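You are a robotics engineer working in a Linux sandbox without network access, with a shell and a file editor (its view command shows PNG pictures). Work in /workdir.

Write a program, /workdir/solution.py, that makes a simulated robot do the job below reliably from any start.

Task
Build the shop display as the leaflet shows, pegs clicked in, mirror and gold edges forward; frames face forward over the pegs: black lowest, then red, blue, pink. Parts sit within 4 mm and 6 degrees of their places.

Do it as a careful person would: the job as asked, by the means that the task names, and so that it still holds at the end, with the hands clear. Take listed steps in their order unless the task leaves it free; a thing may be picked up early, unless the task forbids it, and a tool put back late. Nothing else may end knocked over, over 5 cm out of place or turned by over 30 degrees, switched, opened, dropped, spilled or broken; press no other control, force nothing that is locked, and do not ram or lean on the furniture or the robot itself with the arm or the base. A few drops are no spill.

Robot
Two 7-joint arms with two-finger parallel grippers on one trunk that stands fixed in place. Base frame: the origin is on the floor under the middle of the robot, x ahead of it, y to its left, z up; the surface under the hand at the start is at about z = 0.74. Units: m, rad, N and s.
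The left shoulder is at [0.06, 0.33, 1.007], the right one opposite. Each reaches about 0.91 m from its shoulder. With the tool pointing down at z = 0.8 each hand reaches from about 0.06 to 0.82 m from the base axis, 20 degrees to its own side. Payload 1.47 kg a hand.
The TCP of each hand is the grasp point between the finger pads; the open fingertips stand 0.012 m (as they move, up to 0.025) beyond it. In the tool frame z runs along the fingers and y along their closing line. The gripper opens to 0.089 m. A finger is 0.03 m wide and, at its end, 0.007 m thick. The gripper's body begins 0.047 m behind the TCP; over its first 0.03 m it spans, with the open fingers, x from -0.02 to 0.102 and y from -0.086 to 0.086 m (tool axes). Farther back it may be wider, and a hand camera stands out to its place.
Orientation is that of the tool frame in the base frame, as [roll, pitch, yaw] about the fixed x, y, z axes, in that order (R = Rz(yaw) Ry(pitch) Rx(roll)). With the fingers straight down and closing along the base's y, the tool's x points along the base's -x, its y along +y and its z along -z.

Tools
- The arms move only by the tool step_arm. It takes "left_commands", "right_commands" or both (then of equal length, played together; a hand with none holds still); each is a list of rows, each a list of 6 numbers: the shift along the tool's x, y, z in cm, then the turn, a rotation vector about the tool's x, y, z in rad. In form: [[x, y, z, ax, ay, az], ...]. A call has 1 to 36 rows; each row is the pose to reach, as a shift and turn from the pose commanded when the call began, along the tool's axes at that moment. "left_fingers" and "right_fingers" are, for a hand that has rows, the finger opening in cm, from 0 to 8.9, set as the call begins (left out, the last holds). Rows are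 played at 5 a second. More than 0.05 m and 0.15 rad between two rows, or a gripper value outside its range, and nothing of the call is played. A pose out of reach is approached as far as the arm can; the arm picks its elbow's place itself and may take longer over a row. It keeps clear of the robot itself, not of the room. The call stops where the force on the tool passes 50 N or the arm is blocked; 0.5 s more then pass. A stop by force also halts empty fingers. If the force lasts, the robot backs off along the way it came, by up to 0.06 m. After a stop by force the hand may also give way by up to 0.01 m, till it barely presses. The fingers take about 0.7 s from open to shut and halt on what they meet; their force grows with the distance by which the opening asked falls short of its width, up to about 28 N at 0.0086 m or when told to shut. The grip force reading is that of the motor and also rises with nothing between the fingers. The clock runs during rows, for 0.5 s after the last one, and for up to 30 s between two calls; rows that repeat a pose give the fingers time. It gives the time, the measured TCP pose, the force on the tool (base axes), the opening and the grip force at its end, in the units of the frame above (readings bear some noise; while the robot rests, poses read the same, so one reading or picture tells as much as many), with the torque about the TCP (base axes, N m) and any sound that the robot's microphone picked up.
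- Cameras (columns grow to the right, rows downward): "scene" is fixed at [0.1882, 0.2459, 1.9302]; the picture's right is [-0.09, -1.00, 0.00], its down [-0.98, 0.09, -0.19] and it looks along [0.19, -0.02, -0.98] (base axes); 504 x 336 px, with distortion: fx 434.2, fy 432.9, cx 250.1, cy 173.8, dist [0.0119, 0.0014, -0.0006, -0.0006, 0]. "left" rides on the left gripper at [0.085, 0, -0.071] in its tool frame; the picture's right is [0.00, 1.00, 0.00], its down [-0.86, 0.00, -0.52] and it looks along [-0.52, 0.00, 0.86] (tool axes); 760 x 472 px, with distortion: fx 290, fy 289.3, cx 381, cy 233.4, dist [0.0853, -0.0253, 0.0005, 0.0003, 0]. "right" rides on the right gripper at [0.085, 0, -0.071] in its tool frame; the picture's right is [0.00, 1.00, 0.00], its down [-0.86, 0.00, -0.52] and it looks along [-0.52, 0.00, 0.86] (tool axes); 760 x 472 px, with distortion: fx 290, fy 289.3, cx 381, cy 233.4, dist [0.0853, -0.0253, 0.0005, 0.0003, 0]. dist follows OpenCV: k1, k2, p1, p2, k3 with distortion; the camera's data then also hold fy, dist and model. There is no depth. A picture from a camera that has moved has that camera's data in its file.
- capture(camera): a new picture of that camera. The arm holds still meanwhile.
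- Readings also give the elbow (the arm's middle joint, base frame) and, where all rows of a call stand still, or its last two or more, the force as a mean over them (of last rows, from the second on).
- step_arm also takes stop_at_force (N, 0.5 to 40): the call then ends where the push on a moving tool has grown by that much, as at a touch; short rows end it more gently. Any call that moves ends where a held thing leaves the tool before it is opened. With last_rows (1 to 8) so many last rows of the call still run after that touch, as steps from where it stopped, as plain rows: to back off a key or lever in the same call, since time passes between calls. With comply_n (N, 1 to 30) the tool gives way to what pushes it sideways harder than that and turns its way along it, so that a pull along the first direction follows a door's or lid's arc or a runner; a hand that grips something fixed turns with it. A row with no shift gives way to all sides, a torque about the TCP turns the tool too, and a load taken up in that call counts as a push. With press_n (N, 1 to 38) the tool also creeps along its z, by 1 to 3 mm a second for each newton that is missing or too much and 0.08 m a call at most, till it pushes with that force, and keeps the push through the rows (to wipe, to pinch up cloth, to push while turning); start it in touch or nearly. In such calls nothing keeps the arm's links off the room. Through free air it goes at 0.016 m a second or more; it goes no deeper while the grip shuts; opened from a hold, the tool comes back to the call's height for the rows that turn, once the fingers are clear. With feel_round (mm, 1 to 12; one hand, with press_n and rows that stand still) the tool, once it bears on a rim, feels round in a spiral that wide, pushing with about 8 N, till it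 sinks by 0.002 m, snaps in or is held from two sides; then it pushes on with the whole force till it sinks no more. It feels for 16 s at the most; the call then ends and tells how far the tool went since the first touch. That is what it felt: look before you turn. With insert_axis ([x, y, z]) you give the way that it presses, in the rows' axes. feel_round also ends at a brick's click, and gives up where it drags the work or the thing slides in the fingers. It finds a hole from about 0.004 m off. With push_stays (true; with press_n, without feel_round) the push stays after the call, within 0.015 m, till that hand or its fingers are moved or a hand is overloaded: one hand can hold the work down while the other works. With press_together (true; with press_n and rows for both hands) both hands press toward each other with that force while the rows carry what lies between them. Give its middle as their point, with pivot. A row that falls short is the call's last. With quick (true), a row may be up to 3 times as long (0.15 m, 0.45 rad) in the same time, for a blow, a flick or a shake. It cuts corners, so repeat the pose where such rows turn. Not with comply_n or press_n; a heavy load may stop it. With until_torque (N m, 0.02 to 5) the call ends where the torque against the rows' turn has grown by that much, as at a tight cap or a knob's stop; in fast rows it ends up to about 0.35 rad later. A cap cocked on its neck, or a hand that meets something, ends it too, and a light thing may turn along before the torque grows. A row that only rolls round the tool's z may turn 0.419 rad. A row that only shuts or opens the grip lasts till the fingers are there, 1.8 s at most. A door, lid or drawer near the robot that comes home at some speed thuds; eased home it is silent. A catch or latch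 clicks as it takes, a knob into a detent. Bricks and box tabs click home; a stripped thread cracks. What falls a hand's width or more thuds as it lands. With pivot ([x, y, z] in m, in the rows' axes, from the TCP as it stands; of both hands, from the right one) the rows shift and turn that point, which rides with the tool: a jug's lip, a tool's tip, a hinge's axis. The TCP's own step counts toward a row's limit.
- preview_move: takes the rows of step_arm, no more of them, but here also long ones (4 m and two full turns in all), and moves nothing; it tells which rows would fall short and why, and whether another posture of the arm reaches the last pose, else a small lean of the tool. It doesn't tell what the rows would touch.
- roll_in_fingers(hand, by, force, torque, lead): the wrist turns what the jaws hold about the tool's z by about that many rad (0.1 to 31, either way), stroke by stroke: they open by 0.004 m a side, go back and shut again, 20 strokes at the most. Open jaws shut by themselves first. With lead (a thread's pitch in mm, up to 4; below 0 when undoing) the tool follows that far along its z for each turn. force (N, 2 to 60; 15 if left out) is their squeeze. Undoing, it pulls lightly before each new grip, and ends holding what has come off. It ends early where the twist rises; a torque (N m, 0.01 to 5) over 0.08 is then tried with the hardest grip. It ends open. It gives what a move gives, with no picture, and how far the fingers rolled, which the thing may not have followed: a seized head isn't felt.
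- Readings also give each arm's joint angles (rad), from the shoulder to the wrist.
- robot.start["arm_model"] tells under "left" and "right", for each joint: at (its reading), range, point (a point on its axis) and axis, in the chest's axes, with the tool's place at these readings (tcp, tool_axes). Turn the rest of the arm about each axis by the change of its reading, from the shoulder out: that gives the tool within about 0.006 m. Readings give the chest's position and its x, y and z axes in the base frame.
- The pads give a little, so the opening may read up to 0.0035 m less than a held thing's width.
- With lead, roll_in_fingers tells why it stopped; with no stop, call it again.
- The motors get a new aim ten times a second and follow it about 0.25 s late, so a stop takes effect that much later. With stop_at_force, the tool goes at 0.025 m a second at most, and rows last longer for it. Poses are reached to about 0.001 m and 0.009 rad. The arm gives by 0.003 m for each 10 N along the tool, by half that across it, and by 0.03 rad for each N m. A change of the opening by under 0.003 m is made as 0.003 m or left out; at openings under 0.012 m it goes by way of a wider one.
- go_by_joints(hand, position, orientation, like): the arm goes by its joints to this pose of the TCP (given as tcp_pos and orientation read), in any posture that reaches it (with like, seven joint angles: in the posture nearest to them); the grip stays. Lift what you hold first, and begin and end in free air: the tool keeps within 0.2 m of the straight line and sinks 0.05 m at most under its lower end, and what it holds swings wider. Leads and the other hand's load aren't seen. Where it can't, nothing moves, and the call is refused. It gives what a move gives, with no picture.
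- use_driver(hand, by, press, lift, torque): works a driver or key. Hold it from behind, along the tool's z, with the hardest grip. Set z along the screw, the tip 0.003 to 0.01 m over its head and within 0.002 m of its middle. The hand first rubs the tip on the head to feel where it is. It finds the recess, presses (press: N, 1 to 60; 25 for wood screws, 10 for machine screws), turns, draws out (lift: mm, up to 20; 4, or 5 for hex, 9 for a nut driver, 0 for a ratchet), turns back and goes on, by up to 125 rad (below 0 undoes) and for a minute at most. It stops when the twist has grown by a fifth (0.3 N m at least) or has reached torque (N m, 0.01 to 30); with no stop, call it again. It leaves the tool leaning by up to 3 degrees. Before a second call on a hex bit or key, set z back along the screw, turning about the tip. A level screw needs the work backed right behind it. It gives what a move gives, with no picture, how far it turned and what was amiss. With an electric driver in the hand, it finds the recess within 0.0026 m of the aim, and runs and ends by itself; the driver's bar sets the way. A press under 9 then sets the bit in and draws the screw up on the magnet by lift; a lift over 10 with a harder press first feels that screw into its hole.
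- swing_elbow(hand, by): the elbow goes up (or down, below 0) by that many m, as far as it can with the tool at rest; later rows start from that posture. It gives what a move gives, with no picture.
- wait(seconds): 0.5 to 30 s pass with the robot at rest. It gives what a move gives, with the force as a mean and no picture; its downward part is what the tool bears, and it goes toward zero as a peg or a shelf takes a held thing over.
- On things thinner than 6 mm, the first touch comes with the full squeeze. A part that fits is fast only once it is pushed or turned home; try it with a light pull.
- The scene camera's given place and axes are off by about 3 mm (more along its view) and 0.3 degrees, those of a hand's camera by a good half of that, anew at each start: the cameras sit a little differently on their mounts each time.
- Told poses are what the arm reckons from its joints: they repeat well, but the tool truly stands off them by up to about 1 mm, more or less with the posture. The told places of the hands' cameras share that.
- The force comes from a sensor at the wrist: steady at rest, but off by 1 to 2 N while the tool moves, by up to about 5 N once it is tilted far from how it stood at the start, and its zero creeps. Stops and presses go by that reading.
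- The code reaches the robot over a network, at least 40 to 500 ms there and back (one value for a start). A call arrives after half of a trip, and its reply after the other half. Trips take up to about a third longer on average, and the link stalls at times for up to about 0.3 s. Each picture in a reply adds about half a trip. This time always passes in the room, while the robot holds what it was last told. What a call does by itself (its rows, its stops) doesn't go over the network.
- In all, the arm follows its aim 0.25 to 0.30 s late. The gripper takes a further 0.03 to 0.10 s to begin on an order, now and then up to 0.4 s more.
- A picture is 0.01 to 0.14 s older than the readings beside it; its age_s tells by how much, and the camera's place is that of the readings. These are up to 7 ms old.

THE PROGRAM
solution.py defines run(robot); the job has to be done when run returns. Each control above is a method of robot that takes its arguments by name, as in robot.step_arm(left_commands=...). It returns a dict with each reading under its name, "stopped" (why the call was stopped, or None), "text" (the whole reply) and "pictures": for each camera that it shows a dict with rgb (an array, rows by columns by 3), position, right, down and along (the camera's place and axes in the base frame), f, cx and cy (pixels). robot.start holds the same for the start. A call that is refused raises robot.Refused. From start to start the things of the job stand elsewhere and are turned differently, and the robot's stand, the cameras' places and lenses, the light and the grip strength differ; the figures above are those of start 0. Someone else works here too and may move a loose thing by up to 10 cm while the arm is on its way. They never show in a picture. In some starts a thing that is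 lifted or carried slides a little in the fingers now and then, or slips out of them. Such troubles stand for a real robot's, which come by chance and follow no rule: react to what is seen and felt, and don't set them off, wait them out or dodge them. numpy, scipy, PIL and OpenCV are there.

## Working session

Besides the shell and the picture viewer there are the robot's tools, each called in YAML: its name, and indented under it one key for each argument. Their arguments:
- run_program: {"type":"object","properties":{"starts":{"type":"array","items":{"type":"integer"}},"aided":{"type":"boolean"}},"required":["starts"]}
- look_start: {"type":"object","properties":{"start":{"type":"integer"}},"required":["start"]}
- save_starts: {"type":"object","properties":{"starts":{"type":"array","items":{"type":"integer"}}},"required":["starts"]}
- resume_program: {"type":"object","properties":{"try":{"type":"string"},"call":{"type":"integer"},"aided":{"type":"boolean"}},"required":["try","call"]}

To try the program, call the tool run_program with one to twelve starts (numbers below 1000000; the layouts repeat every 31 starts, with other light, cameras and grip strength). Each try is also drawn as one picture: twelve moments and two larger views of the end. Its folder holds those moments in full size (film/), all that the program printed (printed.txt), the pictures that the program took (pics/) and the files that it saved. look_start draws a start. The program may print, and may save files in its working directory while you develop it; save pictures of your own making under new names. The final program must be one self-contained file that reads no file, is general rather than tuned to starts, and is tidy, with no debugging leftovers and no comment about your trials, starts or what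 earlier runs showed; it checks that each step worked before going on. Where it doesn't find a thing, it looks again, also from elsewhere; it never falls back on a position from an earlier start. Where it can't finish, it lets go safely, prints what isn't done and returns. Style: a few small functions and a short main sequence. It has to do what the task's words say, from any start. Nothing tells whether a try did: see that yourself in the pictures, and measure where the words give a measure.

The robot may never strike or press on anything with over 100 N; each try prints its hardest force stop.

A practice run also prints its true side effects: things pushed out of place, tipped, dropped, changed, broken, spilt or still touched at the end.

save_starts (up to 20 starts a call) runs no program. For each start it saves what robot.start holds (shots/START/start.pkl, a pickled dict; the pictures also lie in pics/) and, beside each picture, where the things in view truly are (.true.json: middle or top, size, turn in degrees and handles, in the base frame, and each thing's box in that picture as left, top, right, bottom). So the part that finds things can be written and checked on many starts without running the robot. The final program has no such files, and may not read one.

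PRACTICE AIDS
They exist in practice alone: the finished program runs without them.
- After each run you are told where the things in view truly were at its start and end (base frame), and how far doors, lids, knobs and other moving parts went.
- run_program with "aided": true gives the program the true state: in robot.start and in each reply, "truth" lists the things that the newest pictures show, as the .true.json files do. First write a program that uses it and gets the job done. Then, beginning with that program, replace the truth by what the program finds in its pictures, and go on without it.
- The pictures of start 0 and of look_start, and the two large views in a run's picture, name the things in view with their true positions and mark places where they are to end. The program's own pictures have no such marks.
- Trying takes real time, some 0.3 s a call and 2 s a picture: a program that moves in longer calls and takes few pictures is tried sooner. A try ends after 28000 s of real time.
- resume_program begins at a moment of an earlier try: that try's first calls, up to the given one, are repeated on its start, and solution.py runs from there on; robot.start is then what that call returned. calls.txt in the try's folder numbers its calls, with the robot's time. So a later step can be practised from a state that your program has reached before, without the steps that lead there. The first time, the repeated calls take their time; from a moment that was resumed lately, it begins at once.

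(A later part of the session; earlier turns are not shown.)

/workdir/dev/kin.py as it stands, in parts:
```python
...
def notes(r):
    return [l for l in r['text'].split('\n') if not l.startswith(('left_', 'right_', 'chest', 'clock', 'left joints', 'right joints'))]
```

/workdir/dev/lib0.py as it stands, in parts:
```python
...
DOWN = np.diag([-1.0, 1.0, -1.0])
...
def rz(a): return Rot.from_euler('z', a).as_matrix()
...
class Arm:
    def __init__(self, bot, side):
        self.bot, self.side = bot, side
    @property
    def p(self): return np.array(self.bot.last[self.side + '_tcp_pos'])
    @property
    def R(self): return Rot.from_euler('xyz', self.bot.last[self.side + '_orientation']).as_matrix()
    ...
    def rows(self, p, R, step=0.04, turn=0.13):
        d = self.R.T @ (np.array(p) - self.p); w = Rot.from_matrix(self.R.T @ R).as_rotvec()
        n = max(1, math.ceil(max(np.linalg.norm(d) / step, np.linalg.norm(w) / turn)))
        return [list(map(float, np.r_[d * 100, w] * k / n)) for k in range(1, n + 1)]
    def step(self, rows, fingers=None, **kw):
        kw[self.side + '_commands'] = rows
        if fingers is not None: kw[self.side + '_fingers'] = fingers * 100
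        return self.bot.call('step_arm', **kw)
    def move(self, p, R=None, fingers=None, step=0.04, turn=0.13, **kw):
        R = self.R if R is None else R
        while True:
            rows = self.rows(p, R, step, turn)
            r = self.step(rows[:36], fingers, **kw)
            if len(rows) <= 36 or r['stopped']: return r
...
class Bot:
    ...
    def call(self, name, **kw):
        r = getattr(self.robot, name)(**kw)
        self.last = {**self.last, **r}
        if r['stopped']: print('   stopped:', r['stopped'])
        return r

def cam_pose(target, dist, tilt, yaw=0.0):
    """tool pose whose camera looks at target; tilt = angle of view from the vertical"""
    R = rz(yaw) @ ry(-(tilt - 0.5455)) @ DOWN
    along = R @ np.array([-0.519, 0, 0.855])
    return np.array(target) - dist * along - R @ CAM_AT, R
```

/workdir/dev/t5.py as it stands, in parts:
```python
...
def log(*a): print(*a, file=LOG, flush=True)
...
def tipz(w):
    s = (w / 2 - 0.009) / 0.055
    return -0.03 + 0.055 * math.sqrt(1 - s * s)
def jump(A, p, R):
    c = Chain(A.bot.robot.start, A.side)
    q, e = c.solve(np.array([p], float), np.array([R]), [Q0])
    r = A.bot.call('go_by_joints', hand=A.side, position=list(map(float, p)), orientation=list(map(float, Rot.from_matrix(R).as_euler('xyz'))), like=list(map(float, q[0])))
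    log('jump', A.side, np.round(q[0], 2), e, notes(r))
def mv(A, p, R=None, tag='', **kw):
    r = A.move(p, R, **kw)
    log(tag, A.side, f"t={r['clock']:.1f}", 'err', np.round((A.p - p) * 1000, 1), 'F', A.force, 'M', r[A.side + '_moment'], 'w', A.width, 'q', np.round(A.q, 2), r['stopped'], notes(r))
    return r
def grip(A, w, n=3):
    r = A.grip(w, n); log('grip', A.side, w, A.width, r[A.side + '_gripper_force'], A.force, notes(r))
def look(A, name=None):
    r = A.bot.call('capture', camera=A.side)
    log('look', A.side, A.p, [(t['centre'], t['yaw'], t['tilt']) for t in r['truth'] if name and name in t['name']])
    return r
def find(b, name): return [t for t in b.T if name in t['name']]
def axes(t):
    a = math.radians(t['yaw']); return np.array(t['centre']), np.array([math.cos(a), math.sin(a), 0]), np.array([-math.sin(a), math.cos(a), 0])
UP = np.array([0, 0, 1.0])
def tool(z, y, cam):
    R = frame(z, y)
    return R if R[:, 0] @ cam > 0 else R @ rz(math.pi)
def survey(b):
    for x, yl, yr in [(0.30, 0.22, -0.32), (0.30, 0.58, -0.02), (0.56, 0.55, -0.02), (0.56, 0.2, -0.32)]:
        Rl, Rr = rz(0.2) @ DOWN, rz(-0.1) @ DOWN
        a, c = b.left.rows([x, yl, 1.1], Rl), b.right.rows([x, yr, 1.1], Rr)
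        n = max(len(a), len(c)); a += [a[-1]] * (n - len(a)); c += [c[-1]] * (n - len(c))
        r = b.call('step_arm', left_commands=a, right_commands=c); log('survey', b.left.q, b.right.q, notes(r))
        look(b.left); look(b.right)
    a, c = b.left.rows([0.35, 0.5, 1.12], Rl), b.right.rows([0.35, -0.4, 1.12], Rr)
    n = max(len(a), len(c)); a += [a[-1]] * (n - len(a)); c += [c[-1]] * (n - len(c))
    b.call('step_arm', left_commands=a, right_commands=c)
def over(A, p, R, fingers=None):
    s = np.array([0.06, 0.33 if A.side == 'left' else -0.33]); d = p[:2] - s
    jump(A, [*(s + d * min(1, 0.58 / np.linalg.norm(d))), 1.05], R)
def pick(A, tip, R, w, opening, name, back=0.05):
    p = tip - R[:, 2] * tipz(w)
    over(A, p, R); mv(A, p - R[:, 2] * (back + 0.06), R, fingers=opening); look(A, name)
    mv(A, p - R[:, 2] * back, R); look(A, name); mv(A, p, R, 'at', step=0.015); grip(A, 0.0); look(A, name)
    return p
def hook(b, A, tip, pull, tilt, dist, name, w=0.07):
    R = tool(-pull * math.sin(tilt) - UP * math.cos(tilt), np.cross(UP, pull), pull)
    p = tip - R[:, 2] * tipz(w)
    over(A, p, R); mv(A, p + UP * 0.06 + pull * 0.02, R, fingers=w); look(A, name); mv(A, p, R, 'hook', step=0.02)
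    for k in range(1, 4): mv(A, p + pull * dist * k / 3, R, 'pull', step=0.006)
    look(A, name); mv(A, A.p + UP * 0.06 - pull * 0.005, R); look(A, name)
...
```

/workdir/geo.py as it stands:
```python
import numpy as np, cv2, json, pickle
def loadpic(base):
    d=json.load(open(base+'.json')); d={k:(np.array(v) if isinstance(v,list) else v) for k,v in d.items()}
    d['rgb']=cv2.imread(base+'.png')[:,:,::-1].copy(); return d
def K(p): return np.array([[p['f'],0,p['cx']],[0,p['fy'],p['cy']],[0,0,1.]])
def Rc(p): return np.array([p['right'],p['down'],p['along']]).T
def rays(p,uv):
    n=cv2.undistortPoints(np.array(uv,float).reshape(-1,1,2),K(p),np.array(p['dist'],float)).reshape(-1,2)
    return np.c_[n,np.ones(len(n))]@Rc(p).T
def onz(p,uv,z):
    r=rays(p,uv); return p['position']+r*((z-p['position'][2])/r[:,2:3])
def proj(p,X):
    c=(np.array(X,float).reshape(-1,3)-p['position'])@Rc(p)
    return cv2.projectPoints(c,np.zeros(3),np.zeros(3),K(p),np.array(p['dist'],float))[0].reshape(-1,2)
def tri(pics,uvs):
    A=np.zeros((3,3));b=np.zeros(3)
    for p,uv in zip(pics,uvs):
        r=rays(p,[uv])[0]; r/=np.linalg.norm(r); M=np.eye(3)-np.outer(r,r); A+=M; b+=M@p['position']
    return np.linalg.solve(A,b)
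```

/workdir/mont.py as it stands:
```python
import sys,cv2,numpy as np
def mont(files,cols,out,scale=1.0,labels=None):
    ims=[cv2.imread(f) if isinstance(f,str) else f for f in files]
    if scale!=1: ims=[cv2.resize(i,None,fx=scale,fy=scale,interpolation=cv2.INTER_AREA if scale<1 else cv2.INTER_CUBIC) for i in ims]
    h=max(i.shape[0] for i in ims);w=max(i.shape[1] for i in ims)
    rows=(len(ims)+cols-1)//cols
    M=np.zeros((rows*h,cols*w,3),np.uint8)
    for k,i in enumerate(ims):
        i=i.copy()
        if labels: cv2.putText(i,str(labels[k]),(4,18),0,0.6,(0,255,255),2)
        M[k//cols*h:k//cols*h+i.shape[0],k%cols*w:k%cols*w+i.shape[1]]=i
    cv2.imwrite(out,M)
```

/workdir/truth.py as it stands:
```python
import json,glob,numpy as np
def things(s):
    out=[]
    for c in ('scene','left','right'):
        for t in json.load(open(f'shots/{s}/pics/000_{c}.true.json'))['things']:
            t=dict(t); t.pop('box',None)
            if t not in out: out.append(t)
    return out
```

View /workdir/view/a.png

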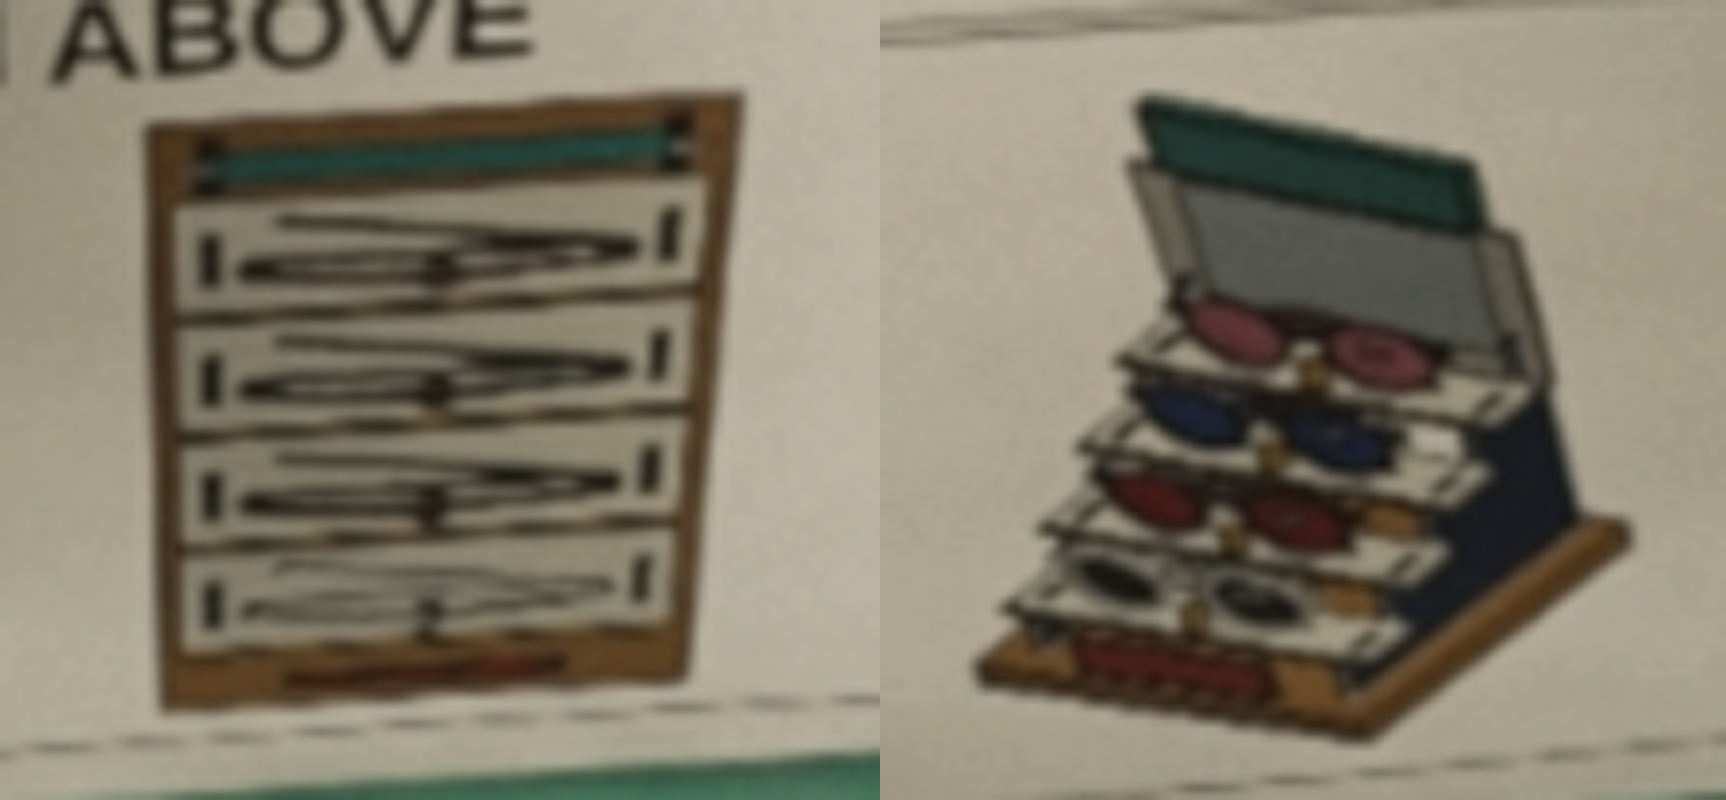

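```bash
cd /workdir; python3 -c "
from mont import mont
import glob,cv2
f=['runs/005_start6/pics/%03d_right.png'%k for k in (60,65,70,75,80)]+sorted(glob.glob('runs/009_start6/pics/*right.png'))[5:]
print(f)
im=[cv2.imread(x)[::-1,::-1] for x in f]
im=[im[k] for k in (0,1,2,3,4,5,6,7,11,15,18,19)]
mont(im,3,'view/a.png',0.85,None)
"
```

```text
['runs/005_start6/pics/060_right.png', 'runs/005_start6/pics/065_right.png', 'runs/005_start6/pics/070_right.png', 'runs/005_start6/pics/075_right.png', 'runs/005_start6/pics/080_right.png', 'runs/009_start6/pics/019_right.png', 'runs/009_start6/pics/021_right.png', 'runs/009_start6/pics/025_right.png', 'runs/009_start6/pics/027_right.png', 'runs/009_start6/pics/032_right.png', 'runs/009_start6/pics/036_right.png', 'runs/009_start6/pics/039_right.png', 'runs/009_start6/pics/042_right.png', 'runs/009_start6/pics/044_right.png', 'runs/009_start6/pics/049_right.png', 'runs/009_start6/pics/054_right.png', 'runs/009_start6/pics/056_right.png', 'runs/009_start6/pics/060_right.png', 'runs/009_start6/pics/062_right.png', 'runs/009_start6/pics/067_right.png', 'runs/009_start6/pics/072_right.png', 'runs/009_start6/pics/074_right.png', 'runs/009_start6/pics/077_right.png', 'runs/009_start6/pics/080_right.png', 'runs/009_start6/pics/084_right.png']
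```

View /workdir/view/a.png

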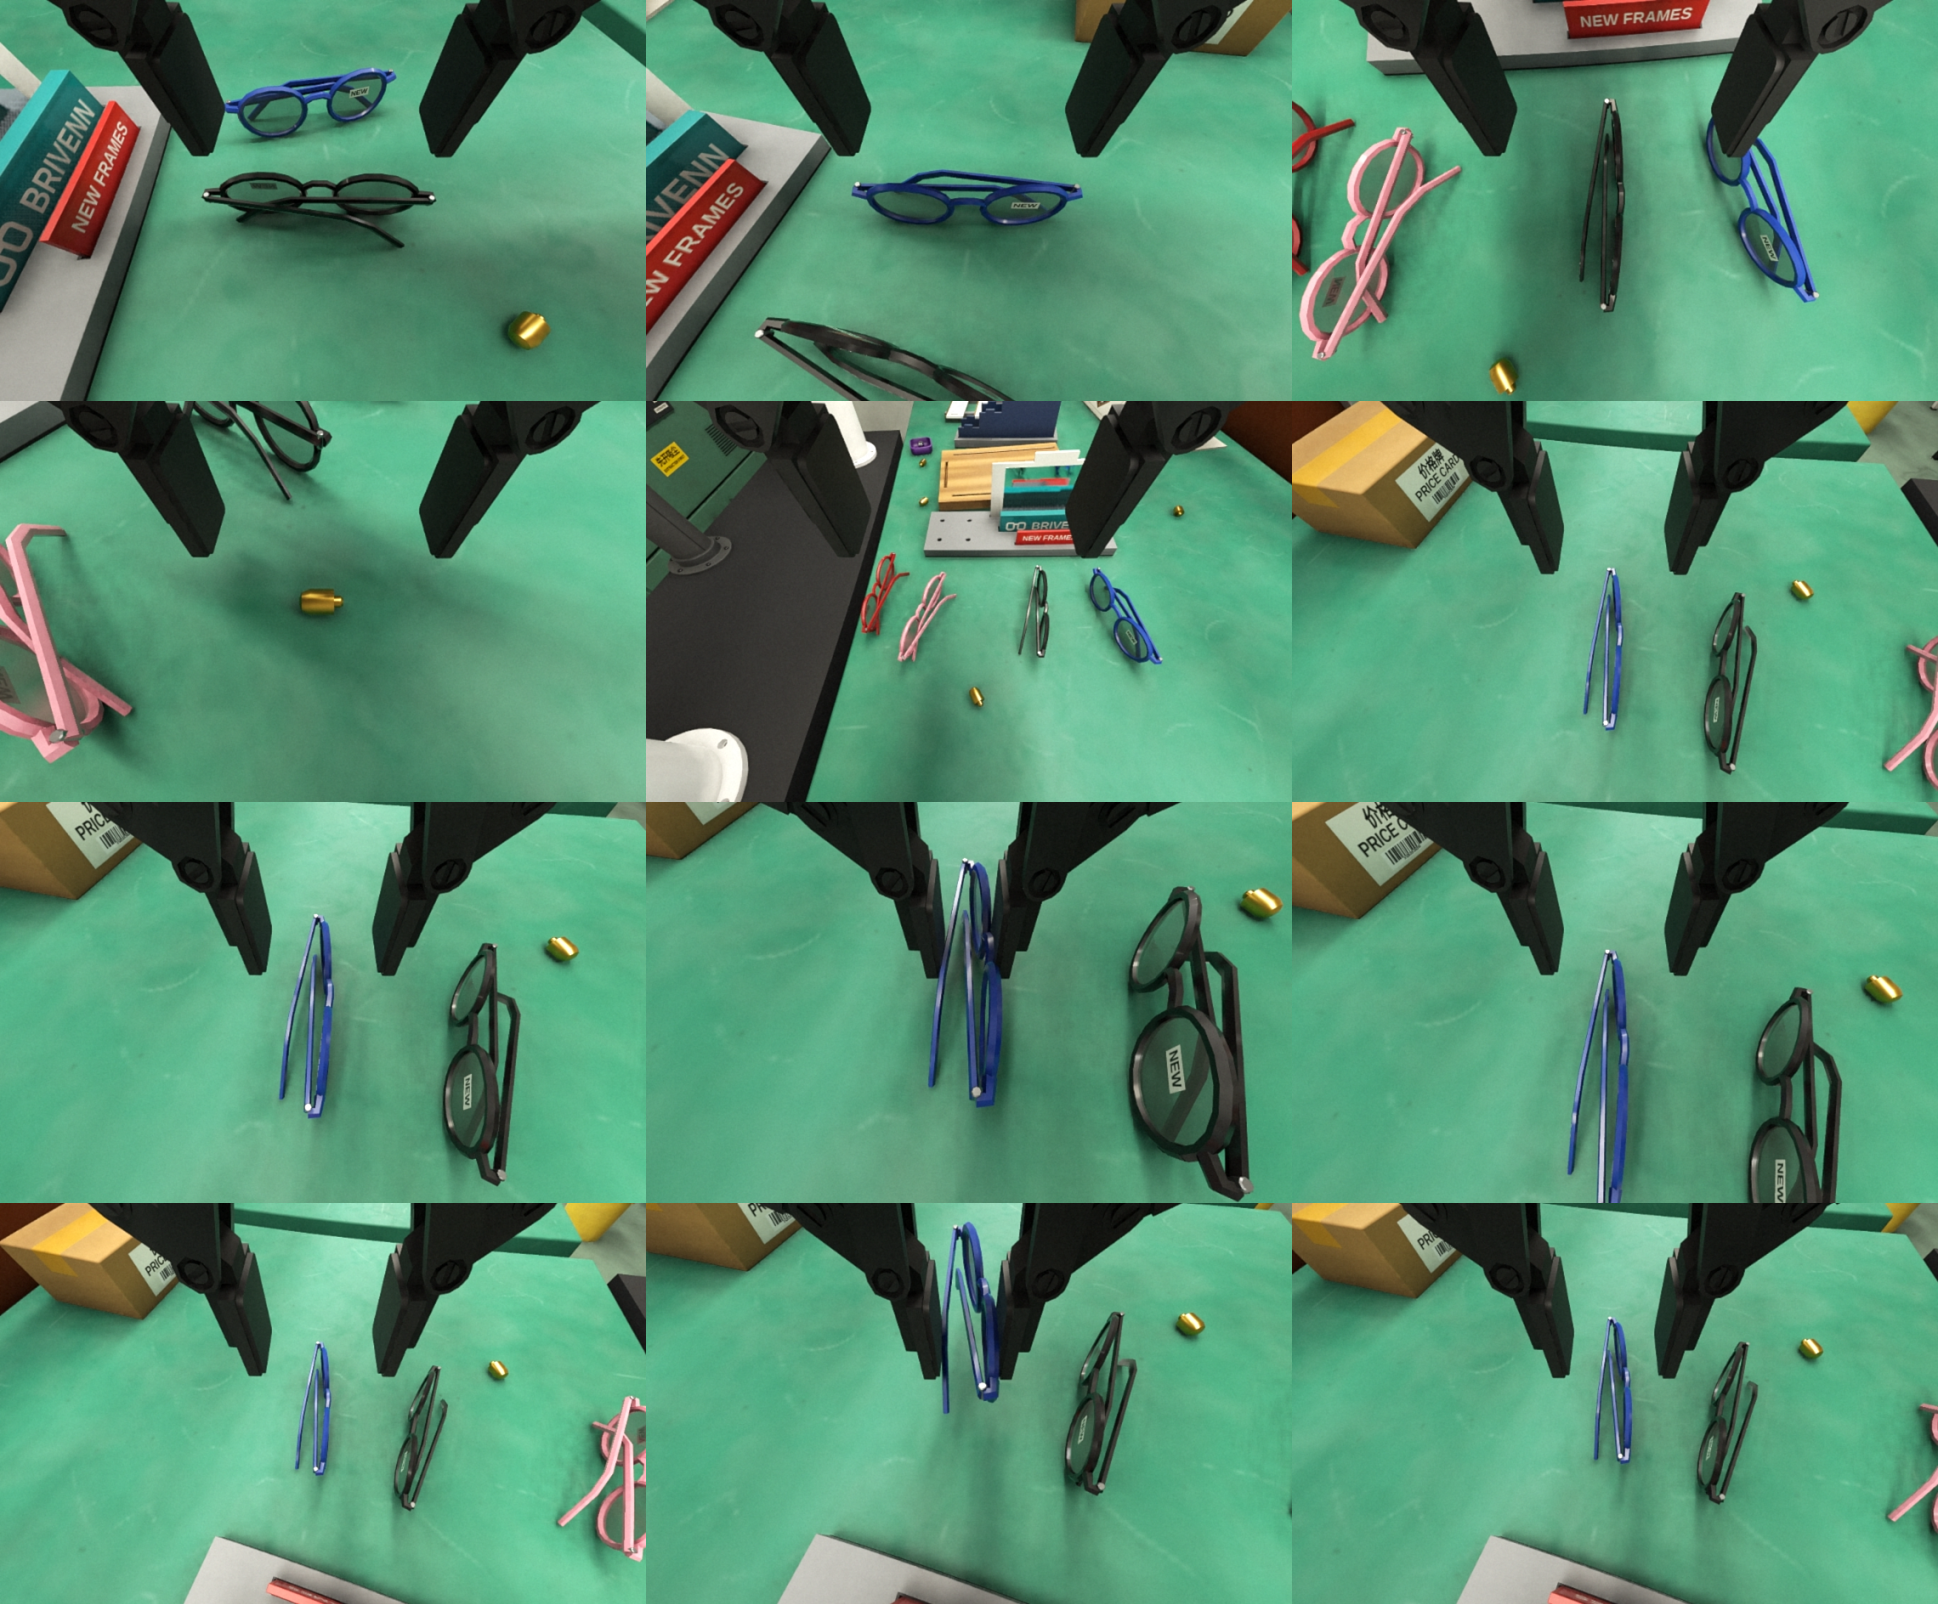

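```bash
cd /workdir; python3 - <<'E'
from geo import *
a=loadpic('runs/004_start6/pics/009_left'); b=loadpic('runs/004_start6/pics/011_left')
import cv2
def un(u,v): return (759-u,471-v)
# corners of the top view in the rotated pictures
A=[(370+146/8,262+124/8),(370+744/8,262+92/8),(370+688/8,262+680/8),(370+162/8,262+712/8)]
im=cv2.imread('runs/004_start6/pics/011_left.png')[::-1,::-1]
B=[(2*(713-380),2*(377-236)),(2*(751-380),2*(376-236)),(2*(730-380),2*(412-236)),(2*(695-380),2*(414-236))]
P=np.array([tri([a,b],[un(*x),un(*y)]) for x,y in zip(A,B)]); print(P.round(3), P.mean(0))
n=np.cross(P[1]-P[0],P[3]-P[0]); print(n/np.linalg.norm(n))
E
```

```text
[[0.728 0.351 0.808]
 [0.733 0.296 0.804]
 [0.698 0.295 0.746]
 [0.694 0.348 0.746]] [0.71344078 0.32264787 0.77598521]
[ 0.87330849  0.10493505 -0.47573198]
```

```bash
cd /workdir; python3 - <<'E'
from truth import things
import numpy as np
for s in range(31):
    T=things(s)
    f=lambda n:[t for t in T if n in t['name']]
    p=f('plinth'); sd=f('side'); sh=f('shelf'); m=f('mirror'); h=f('header')
    fmt=lambda t:'(%.2f %.2f %4d)'%(t['centre'][0],t['centre'][1],t['yaw'])
    print(s,'P',fmt(p[0]),'S',fmt(sd[0]),'sh',fmt(max(sh,key=lambda t:t['centre'][0])),'M',fmt(m[0]) if m else None,'H',fmt(h[0]) if h else None,'F',' '.join('%.2f/%d'%(t['centre'][0],t['yaw']) for t in sorted(f('frame'),key=lambda t:t['centre'][0])))
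E
```

```text
0 P (0.51 0.20  -90) S (0.54 0.40   -8) sh (0.59 0.56 -109) M (0.55 0.05    0) H (0.31 0.02  -99) F 0.35/-91 0.43/-114 0.49/96 0.54/-92
1 P (0.48 0.13  -95) S (0.61 0.36    6) sh (0.69 0.52 -103) M (0.59 -0.00    0) H (0.72 0.16 -146) F 0.38/-85 0.43/-91 0.52/-173 0.65/-79
2 P (0.46 0.25  -90) S (0.45 0.44    2) sh (0.64 0.56  -96) M (0.49 0.10    0) H (0.74 0.13   71) F 0.30/-85 0.38/-114 0.48/-108 0.60/-66
3 P (0.71 0.15  -92) S (0.68 0.34   -4) sh (0.72 0.48  -99) M (0.69 -0.02    2) H (0.65 -0.24   76) F 0.45/-68 0.52/-91 0.57/-106 0.86/-97
4 P (0.47 0.24   91) S (0.50 0.45    8) sh (0.65 0.59  -97) M (0.56 0.10    0) H (0.56 0.07    0) F 0.36/-93 0.45/-89 0.53/-120 0.67/-92
5 P (0.58 0.20  -90) S (0.58 0.39    3) sh (0.74 0.55 -105) M (0.58 0.02   -1) H (0.74 0.01 -103) F 0.38/-107 0.51/-93 0.55/82 0.68/-108
6 P (0.41 0.20  -90) S (0.44 0.39   -9) sh (0.56 0.54  -99) M (0.47 0.05   -4) H (0.47 0.02   -4) F 0.21/-96 0.28/-109 0.43/81 0.52/-81
7 P (0.73 0.08   84) S (0.72 0.32    2) sh (0.73 0.47  -88) M (0.66 -0.06    1) H (0.71 -0.25   88) F 0.51/-100 0.58/-108 0.65/-77 0.76/-84
8 P (0.64 0.11  -92) S (0.63 0.32    1) sh (0.74 0.52  -75) M (0.64 -0.05    4) H (0.86 -0.10  113) F 0.44/-76 0.50/91 0.55/-86 0.65/-87
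9 P (0.50 0.21  -90) S (0.59 0.42    0) sh (0.60 0.59  -85) M (0.53 0.04   -2) H (0.75 -0.08   55) F 0.36/-126 0.44/-85 0.54/-73 0.65/-117
10 P (0.60 0.26  -84) S (0.61 0.46   -4) sh (0.68 0.63  -87) M (0.67 0.09   -3) H (0.86 -0.03  -87) F 0.45/-111 0.53/-92 0.60/-106 0.71/-94
11 P (0.56 0.15  -90) S (0.58 0.33   -5) sh (0.62 0.48  -99) M (0.59 -0.00    0) H (0.80 0.15 -115) F 0.42/-94 0.54/-117 0.62/91 0.76/-93
12 P (0.65 0.30  -96) S (0.69 0.49    2) sh (0.71 0.66 -103) M (0.65 0.15   -1) H (0.58 -0.06   86) F 0.46/-94 0.66/-119 0.72/-90 0.85/149
13 P (0.66 0.13  -89) S (0.57 0.35   -7) sh (0.64 0.52  -99) M (0.56 -0.00    0) H (0.56 -0.04    0) F 0.43/-80 0.51/-93 0.58/-98 0.66/-79
14 P (0.66 0.25  -90) S (0.68 0.44    5) sh (0.73 0.62  -96) M (0.69 0.11    0) H (0.46 0.08  102) F 0.49/-71 0.58/-91 0.71/-74 0.83/-105
15 P (0.66 0.30  -89) S (0.70 0.51    0) sh (0.82 0.65  -93) M (0.72 0.12   -3) H (0.73 0.17 -175) F 0.51/-114 0.59/-102 0.69/75 0.80/-61
16 P (0.72 0.17  -92) S (0.66 0.35   -1) sh (0.81 0.59  -64) M (0.70 0.01    0) H (0.70 -0.02    0) F 0.52/-97 0.63/0 0.67/-91 0.82/-62
17 P (0.46 0.15  -90) S (0.51 0.35   -1) sh (0.63 0.48 -108) M (0.52 0.01    1) H (0.72 0.02  -80) F 0.39/-89 0.44/-89 0.56/-116 0.69/81
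18 P (0.56 0.30  -90) S (0.58 0.49    0) sh (0.71 0.64 -103) M (0.55 0.16    3) H (0.74 0.13  141) F 0.43/-85 0.51/-86 0.58/-118 0.68/-96
19 P (0.60 0.09   97) S (0.59 0.29    1) sh (0.64 0.49  -71) M (0.59 -0.05    0) H (0.37 0.07  -86) F 0.41/-96 0.51/-75 0.56/99 0.63/-92
20 P (0.64 0.28  -94) S (0.71 0.50    5) sh (0.77 0.68  -89) M (0.64 0.14    5) H (0.64 0.10    5) F 0.41/-88 0.49/-94 0.55/-68 0.62/-92
21 P (0.46 0.15  -90) S (0.49 0.34   -4) sh (0.61 0.53  -74) M (0.53 0.00   -2) H (0.53 -0.03   -2) F 0.34/-86 0.39/-99 0.50/-98 0.69/-84
22 P (0.46 0.13   89) S (0.52 0.36   -6) sh (0.66 0.52 -101) M (0.55 -0.00    0) H (0.70 -0.05   91) F 0.36/-117 0.46/-114 0.61/-86 0.69/-126
23 P (0.61 0.17   89) S (0.54 0.41    0) sh (0.68 0.56  -93) M (0.52 0.03   -4) H (0.52 -0.01   -4) F 0.34/-88 0.43/-121 0.60/-93 0.68/67
24 P (0.48 0.29  -81) S (0.54 0.51   -6) sh (0.61 0.67  -88) M (0.56 0.13   -6) H (0.72 0.31  -72) F 0.32/-101 0.40/91 0.46/-76 0.60/-93
25 P (0.56 0.25  -90) S (0.63 0.45    4) sh (0.62 0.62  -88) M (0.57 0.11    2) H (0.78 0.17  141) F 0.41/-85 0.49/-111 0.72/-105 0.76/11
26 P (0.56 0.25  -90) S (0.65 0.44    2) sh (0.73 0.62  -90) M (0.59 0.10   -3) H (0.41 0.24  -96) F 0.39/-78 0.46/-86 0.66/-68 0.87/93
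27 P (0.52 0.20  -85) S (0.53 0.39   -1) sh (0.67 0.58  -90) M (0.54 0.05   -2) H (0.77 0.01   89) F 0.34/-94 0.46/-94 0.52/81 0.59/-97
28 P (0.49 0.18  -95) S (0.57 0.40    5) sh (0.59 0.62  -69) M (0.55 0.05    0) H (0.79 0.12   79) F 0.36/-83 0.48/-90 0.52/95 0.69/-82
29 P (0.56 0.20   87) S (0.60 0.39   -6) sh (0.66 0.54 -107) M (0.56 0.03   -7) H (0.56 -0.01   -7) F 0.40/-96 0.44/-95 0.48/-93 0.58/-103
30 P (0.50 0.25  -92) S (0.51 0.46   -3) sh (0.58 0.62  -99) M (0.55 0.10    0) H (0.33 0.16  -82) F 0.38/-99 0.46/-120 0.55/93 0.61/-103
```

```bash
cd /workdir; python3 - <<'E'
s=open('dev/lib0.py').read()
s=s.replace("""        self.bot, self.side = bot, side
""","""        self.bot, self.side = bot, side
        self.sync()
    def sync(self): self.ap, self.aR = self.p, self.R
""")
s=s.replace("d = self.R.T @ (np.array(p) - self.p); w = Rot.from_matrix(self.R.T @ R).as_rotvec()","d = self.aR.T @ (np.array(p) - self.ap); w = Rot.from_matrix(self.aR.T @ R).as_rotvec()")
s=s.replace("""        return self.bot.call('step_arm', **kw)
""","""        r = self.bot.call('step_arm', **kw)
        if r['stopped'] or 'press_n' in kw or 'out of reach' in r['text']: self.sync()
        else: self.ap, self.aR = self.ap + self.aR @ np.array(rows[-1][:3]) / 100, self.aR @ Rot.from_rotvec(rows[-1][3:]).as_matrix()
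        return r
""")
s=s.replace("R = self.R if R is None else R","R = self.aR if R is None else R")
s=s.replace("        if r['stopped']: print('   stopped:', r['stopped'])\n","")
open('dev/lib1.py','w').write(s)
t=open('dev/t5.py').read()
head=t[:t.index('def hook(')]
head=head.replace("    log('jump', A.side","    A.ap, A.aR = np.array(p, float), R\n    log('jump', A.p - p, A.side")
head=head.replace("'err', np.round((A.p - p) * 1000, 1),","'err', np.round((A.p - p) * 1000, 1), 'rot', np.round(Rot.from_matrix(A.R @ (A.aR if R is None else R).T).as_rotvec() * 1000),")
head=head.replace("'q', np.round(A.q, 2), r['stopped'], notes(r))","[n[:90] for n in notes(r)])").replace("'M', r[A.side + '_moment'], ","")
head=head[:head.index('def survey(')]+'''def both(b, pl, pr):
    Rl, Rr = rz(0.2) @ DOWN, rz(-0.1) @ DOWN
    a, c = b.left.rows(pl, Rl), b.right.rows(pr, Rr)
    n = max(len(a), len(c)); a += [a[-1]] * (n - len(a)); c += [c[-1]] * (n - len(c))
    r = b.call('step_arm', left_commands=a, right_commands=c); log('survey', notes(r))
    b.left.sync(); b.right.sync()
def survey(b):
    for x, yl, yr in [(0.56, 0.2, -0.32), (0.56, 0.55, -0.02), (0.44, 0.68, 0.1), (0.44, 0.36, -0.17)]:
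        both(b, [x, yl, 1.1], [x, yr, 1.1]); b.left.look(); b.right.look()
    both(b, [0.35, 0.5, 1.12], [0.35, -0.4, 1.12])
'''+head[head.index('def over('):]
body='''
def feel(A, p, **kw):
    t = A.bot.last['clock']; r = A.step([[0.0] * 6] * 5, **kw); log('feel', kw, round(r['clock'] - t, 1), np.round((A.p - p) * 1000, 1), A.force, [n[:110] for n in notes(r)])
def settle(A, p, R):
    for k in range(3):
        e = p - A.p; mv(A, A.ap + e, Rot.from_matrix(R @ A.R.T).as_matrix() @ A.aR, 'fix'); log('   ->', np.round((A.p - p) * 1000, 1), np.round(Rot.from_matrix(A.R @ R.T).as_rotvec() * 1000))
def pressdrag(b, name, at, force, tilt, w, dist):
    A = b.left; t = max(find(b, name), key=lambda t: t['centre'][0]); c, a, n = axes(t); tip = c + n * at + UP * t['size'][2] / 2
    out = np.array([tip[0] - 0.06, tip[1] - 0.33, 0]); out /= np.linalg.norm(out)
    R = tool(out * math.sin(tilt) - UP * math.cos(tilt), np.cross(UP, out), -out)
    p = tip - R[:, 2] * tipz(w) + UP * 0.015 * math.sin(tilt) + out * 0.015 * math.cos(tilt) * (tilt > 0)
    over(A, p, R); mv(A, p + UP * 0.06, R, fingers=w); look(A, name); mv(A, p + UP * 0.006, R); mv(A, p - UP * 0.006, R, 'touch', step=0.002, stop_at_force=3); look(A, name)
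    for f in force:
        if tilt:
            q = A.ap * [1, 1, 0] + UP * (p[2] - f * 0.0002); mv(A, q, R, 'load'); mv(A, q - n * dist, R, 'drag', step=0.004)
        else:
            r = A.step(A.rows(A.ap - n * dist, R, 0.004), press_n=f); log('drag', f, A.p - p, A.force, notes(r))
        look(A, name)
    mv(A, A.p + UP * 0.06, R); look(A, name)
def hook(b, tilt, dist):
    A = b.left; c, a, n = axes(find(b, 'plinth')[0]); w = 0.07
    R = tool(n * math.sin(tilt) - UP * math.cos(tilt), a, -n); p = c + n * 0.145 + UP * 0.005 - R[:, 2] * tipz(w)
    over(A, p, R); mv(A, p + UP * 0.06 - n * 0.02, R, fingers=w); look(A, 'plinth'); mv(A, p, R, 'hook', step=0.02); look(A, 'plinth')
    for k in range(1, 5): mv(A, p - n * dist * k / 4, R, 'pull', step=0.006); look(A, 'plinth')
    mv(A, A.ap + UP * 0.06 + n * 0.005, R); look(A, 'plinth')
def frames(b, grasps):
    t = min(find(b, 'frame'), key=lambda t: abs(t['centre'][0] - 0.5) + abs(t['yaw'] + 90) * 0.002); A = b.right
    for u, v, tilt, h, w in grasps:
        c, a, n = axes(t); c = c + a * u + n * v; c[2] = 0.74 + h
        R = tool(-UP * math.cos(tilt) - a * math.sin(tilt), n, -a if not tilt else UP)
        log('GRASP', u, v, tilt, h, t['centre'], t['yaw'])
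        near = lambda r: min((x for x in r['truth'] if 'frame' in x['name']), key=lambda x: np.linalg.norm(np.array(x['centre']) - t['centre']))
        def see(tag):
            x = near(A.bot.call('capture', camera='right')); log(tag, np.round(R.T @ (np.array(x['centre']) - A.p) * 1000, 1), x['centre'], x['yaw'], x['tilt']); return x
        p = c - R[:, 2] * tipz(w)
        over(A, p, R); mv(A, p + UP * 0.08, R, fingers=w + 0.012); mv(A, p + UP * 0.03, R); mv(A, p, R, step=0.01); see('open'); grip(A, 0); see('shut')
        mv(A, p + UP * 0.06, R); see('up'); mv(A, p + UP * 0.001, R, step=0.015); grip(A, A.width + 0.012); see('let'); mv(A, p + UP * 0.07, R); t = see('end')
        mv(A, [*p[:2], 1.02], R)
def peg(b, how):
    L, A = b.left, b.right
    t = min(find(b, 'peg'), key=lambda t: t['centre'][1]); c, a, n = axes(t)
    R = tool(-UP, n, a); c[2] = 0.742
    p = pick(A, c - a * 0.0155, R, 0.013, 0.03, 'peg', 0.03); mv(A, [*p[:2], 1.05], R)
    m = np.array([0.42, 0.0, 1.05]); RR = tool([0, 1, -1], [1, 0, 0], UP); RL = tool([0, -1, -1], [1, 0, 0], -UP)
    jump(A, m - RR[:, 2] * (tipz(0.013) - 0.0045) - RR[:, 0] * 0.015, RR)
    jump(L, m - RL[:, 2] * 0.09, RL); mv(L, m - RL[:, 2] * 0.05, RL, fingers=0.025); look(L, 'peg')
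    mv(L, m - RL[:, 2] * (tipz(0.013) + 0.002), RL, 'take', step=0.008); grip(L, 0); grip(A, 0.03)
    mv(L, m - RL[:, 2] * 0.06, RL); look(L, 'peg')
    s = sorted(find(b, 'shelf'), key=lambda t: t['centre'][0])[1]; c, a, n = axes(s); h = c - n * 0.011; h[2] = 0.757
    R = rz(1.2) @ DOWN; over(L, h, R); mv(L, h + UP * 0.06, R); mv(L, h + UP * (tipz(0.013) + 0.018), R); look(L, 'peg')
    mv(L, h + UP * 0.025, R, 'down', step=0.002, stop_at_force=10); look(L, 'peg')
    if how == 0:
        for f in (15, 25, 38): feel(L, h, press_n=f); feel(L, h, press_n=f); look(L, 'peg')
    elif how == 1:
        feel(L, h, press_n=38, feel_round=2); look(L, 'peg')
    else:
        for k in range(7): mv(L, L.ap - UP * 0.002, R, 'push', step=0.001)
        look(L, 'peg'); mv(L, L.p.copy(), R)
    mv(L, L.p + UP * 0.002, R, 'pull', step=0.001); look(L, 'peg')
    grip(L, 0.025); mv(L, h + UP * 0.05, R); grip(L, 0); look(L, 'peg')
    for k in range(8): mv(L, h + UP * (0.040 - 0.002 * k), R, 'press', step=0.002)
    mv(L, h + UP * 0.07, R); look(L, 'peg')
    jump(L, *cam_pose(h, 0.17, 1.0, 0.5)); look(L, 'peg')
def insert(A, p, R, name, h, opening, mode, side=None):
    s = np.zeros(3) if side is None else side
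    over(A, p, R); mv(A, p + UP * (h + 0.07) + s, R); look(A, name); mv(A, p + UP * h + s, R, step=0.02)
    if side is not None: mv(A, p + UP * h, R, 'slide', step=0.002)
    settle(A, p + UP * h, R); look(A, name)
    if mode == 0: mv(A, p - UP * 0.004, R, 'insert', step=0.002, stop_at_force=20)
    elif mode == 1: mv(A, p - UP * 0.003, R, 'comply', step=0.002, comply_n=2)
    else: mv(A, p - UP * 0.004, R, 'insert', step=0.002, stop_at_force=5)
    look(A, name)
    if A.p[2] > p[2] + 0.002:
        feel(A, p, press_n=12, feel_round=3); look(A, name)
    grip(A, opening); mv(A, A.p + UP * 0.08, R); r = look(A, name); mv(A, p * [1, 1, 0] + UP * 1.06, R)
    return r
def build(b, mode, leaflet=False):
    L = b.left
    def where():
        mv(L, [0.5, 0.25, 1.08], rz(0.2) @ DOWN); return axes([t for t in look(L, 'plinth')['truth'] if 'plinth' in t['name']][0])
    c0, ay, ax = axes(find(b, 'plinth')[0])
    for t, s in zip(sorted(find(b, 'side'), key=lambda t: t['centre'][1]), (1, -1)):
        c, a, n = axes(t); R = tool(-UP, n, -a)
        p = pick(L, c + a * 0.018 + UP * 0.0, R, 0.005, 0.02, 'side'); mv(L, [*p[:2], 1.04], R)
        insert(L, c0 + ax * 0.028 + ay * s * 0.078 + UP * (p[2] - 0.75 + 0.004), tool(-UP, ay, -ax), 'side', 0.016, 0.02, mode); c0, ay, ax = where()
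    if leaflet:
        m, n = np.array([0.713, 0.323, 0.776]), np.array([0.873, 0.105, -0.476]); R = tool(n, np.cross(UP, n), -UP); up = -R[:, 0]
        mv(L, [0.55, 0.32, 1.05], R, fingers=0.089)
        for d, k in ((0.05, 0.07), (0.028, 0.075), (0.028, 0.062)): mv(L, m - n * d + up * k, R, step=0.02); look(L)
        mv(L, [0.55, 0.32, 1.05], R)
        return
    for k, t in enumerate(sorted(find(b, 'shelf'), key=lambda t: t['centre'][0])):
        c, a, n = axes(t); R = tool(-UP, n, a)
        p = pick(L, c - UP * 0.008, R, 0.048, 0.064, 'shelf', 0.03); mv(L, [*p[:2], 1.04], R)
        insert(L, c0 + ax * (-0.076 + 0.05 * k) + UP * (p[2] - 0.75 - 0.7545 + 0.7845 + 0.028 * k), tool(-UP, ax, ay), 'shelf', 0.008, 0.058, mode, -ax * 0.005)
    c0, ay, ax = where()
    c, a, n = axes(find(b, 'mirror')[0]); R = tool(-UP, n, a)
    p = pick(L, c + UP * 0.03, R, 0.004, 0.02, 'mirror'); mv(L, [*p[:2], 1.08], R)
    r = insert(L, c0 + ax * 0.11 + UP * (p[2] - 0.75 + 0.130), tool(-UP, ax, ay), 'mirror', 0.028, 0.02, mode)
    m = axes([t for t in r['truth'] if 'mirror' in t['name']][0])[0]
    h, a, n = axes(find(b, 'header')[0]); R = tool(-UP, n, a); z0 = h[2] - 0.02; h[2] -= 0.002
    p = pick(L, h, R, 0.012, 0.024, 'header'); mv(L, [*p[:2], 1.08], R)
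    insert(L, np.array([m[0], m[1], p[2] - z0 + m[2] + 0.044]), tool(-UP, ax, ay), 'header', 0.016, 0.024, mode)
    jump(L, *cam_pose(m - UP * 0.05, 0.3, 1.0)); look(L)
def run(robot):
    b = Bot(robot); b.T = robot.start['truth']; s = int(os.getcwd().split('start')[-1]) % 31
    survey(b); r = math.radians
    side = (0.040, 0.001, r(65), 0.028, 0.016); top = (0.0345, -0.003, 0, 0.041, 0.005); top2 = (-0.0345, -0.003, 0, 0.041, 0.005); deep = (0.045, 0.001, 0, 0.02, 0.016)
    {0: lambda: peg(b, 0), 5: lambda: peg(b, 1), 28: lambda: peg(b, 2),
     8: lambda: pressdrag(b, 'plinth', -0.04, (6, 12, 20), 0, 0.06, 0.02), 12: lambda: pressdrag(b, 'plinth', 0.0, (10, 25), 0, 0.089, 0.03), 13: lambda: hook(b, r(28), 0.08),
     16: lambda: pressdrag(b, 'shelf', 0, (5, 10), r(35), 0.04, 0.015), 20: lambda: pressdrag(b, 'shelf', 0, (5, 15), r(25), 0.04, 0.012),
     4: lambda: frames(b, [side, side, side]), 14: lambda: frames(b, [top, top2, top]), 18: lambda: frames(b, [deep, deep, (0.045, 0.001, r(75), 0.022, 0.016)]),
     19: lambda: frames(b, [(-0.04, 0.006, r(-65), 0.028, 0.028), (0.05, 0.001, r(55), 0.028, 0.016), side]),
     21: lambda: build(b, 0), 30: lambda: build(b, 1), 29: lambda: None, 6: lambda: build(b, 2, True)}.get(s, lambda: None)()
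'''
open('dev/t6.py','w').write(head+body)
E
cat dev/lib1.py dev/kin.py dev/t6.py > solution.py; python3 -c "
import ast;ast.parse(open('/workdir/solution.py').read())"
```

```text
(no output)
```

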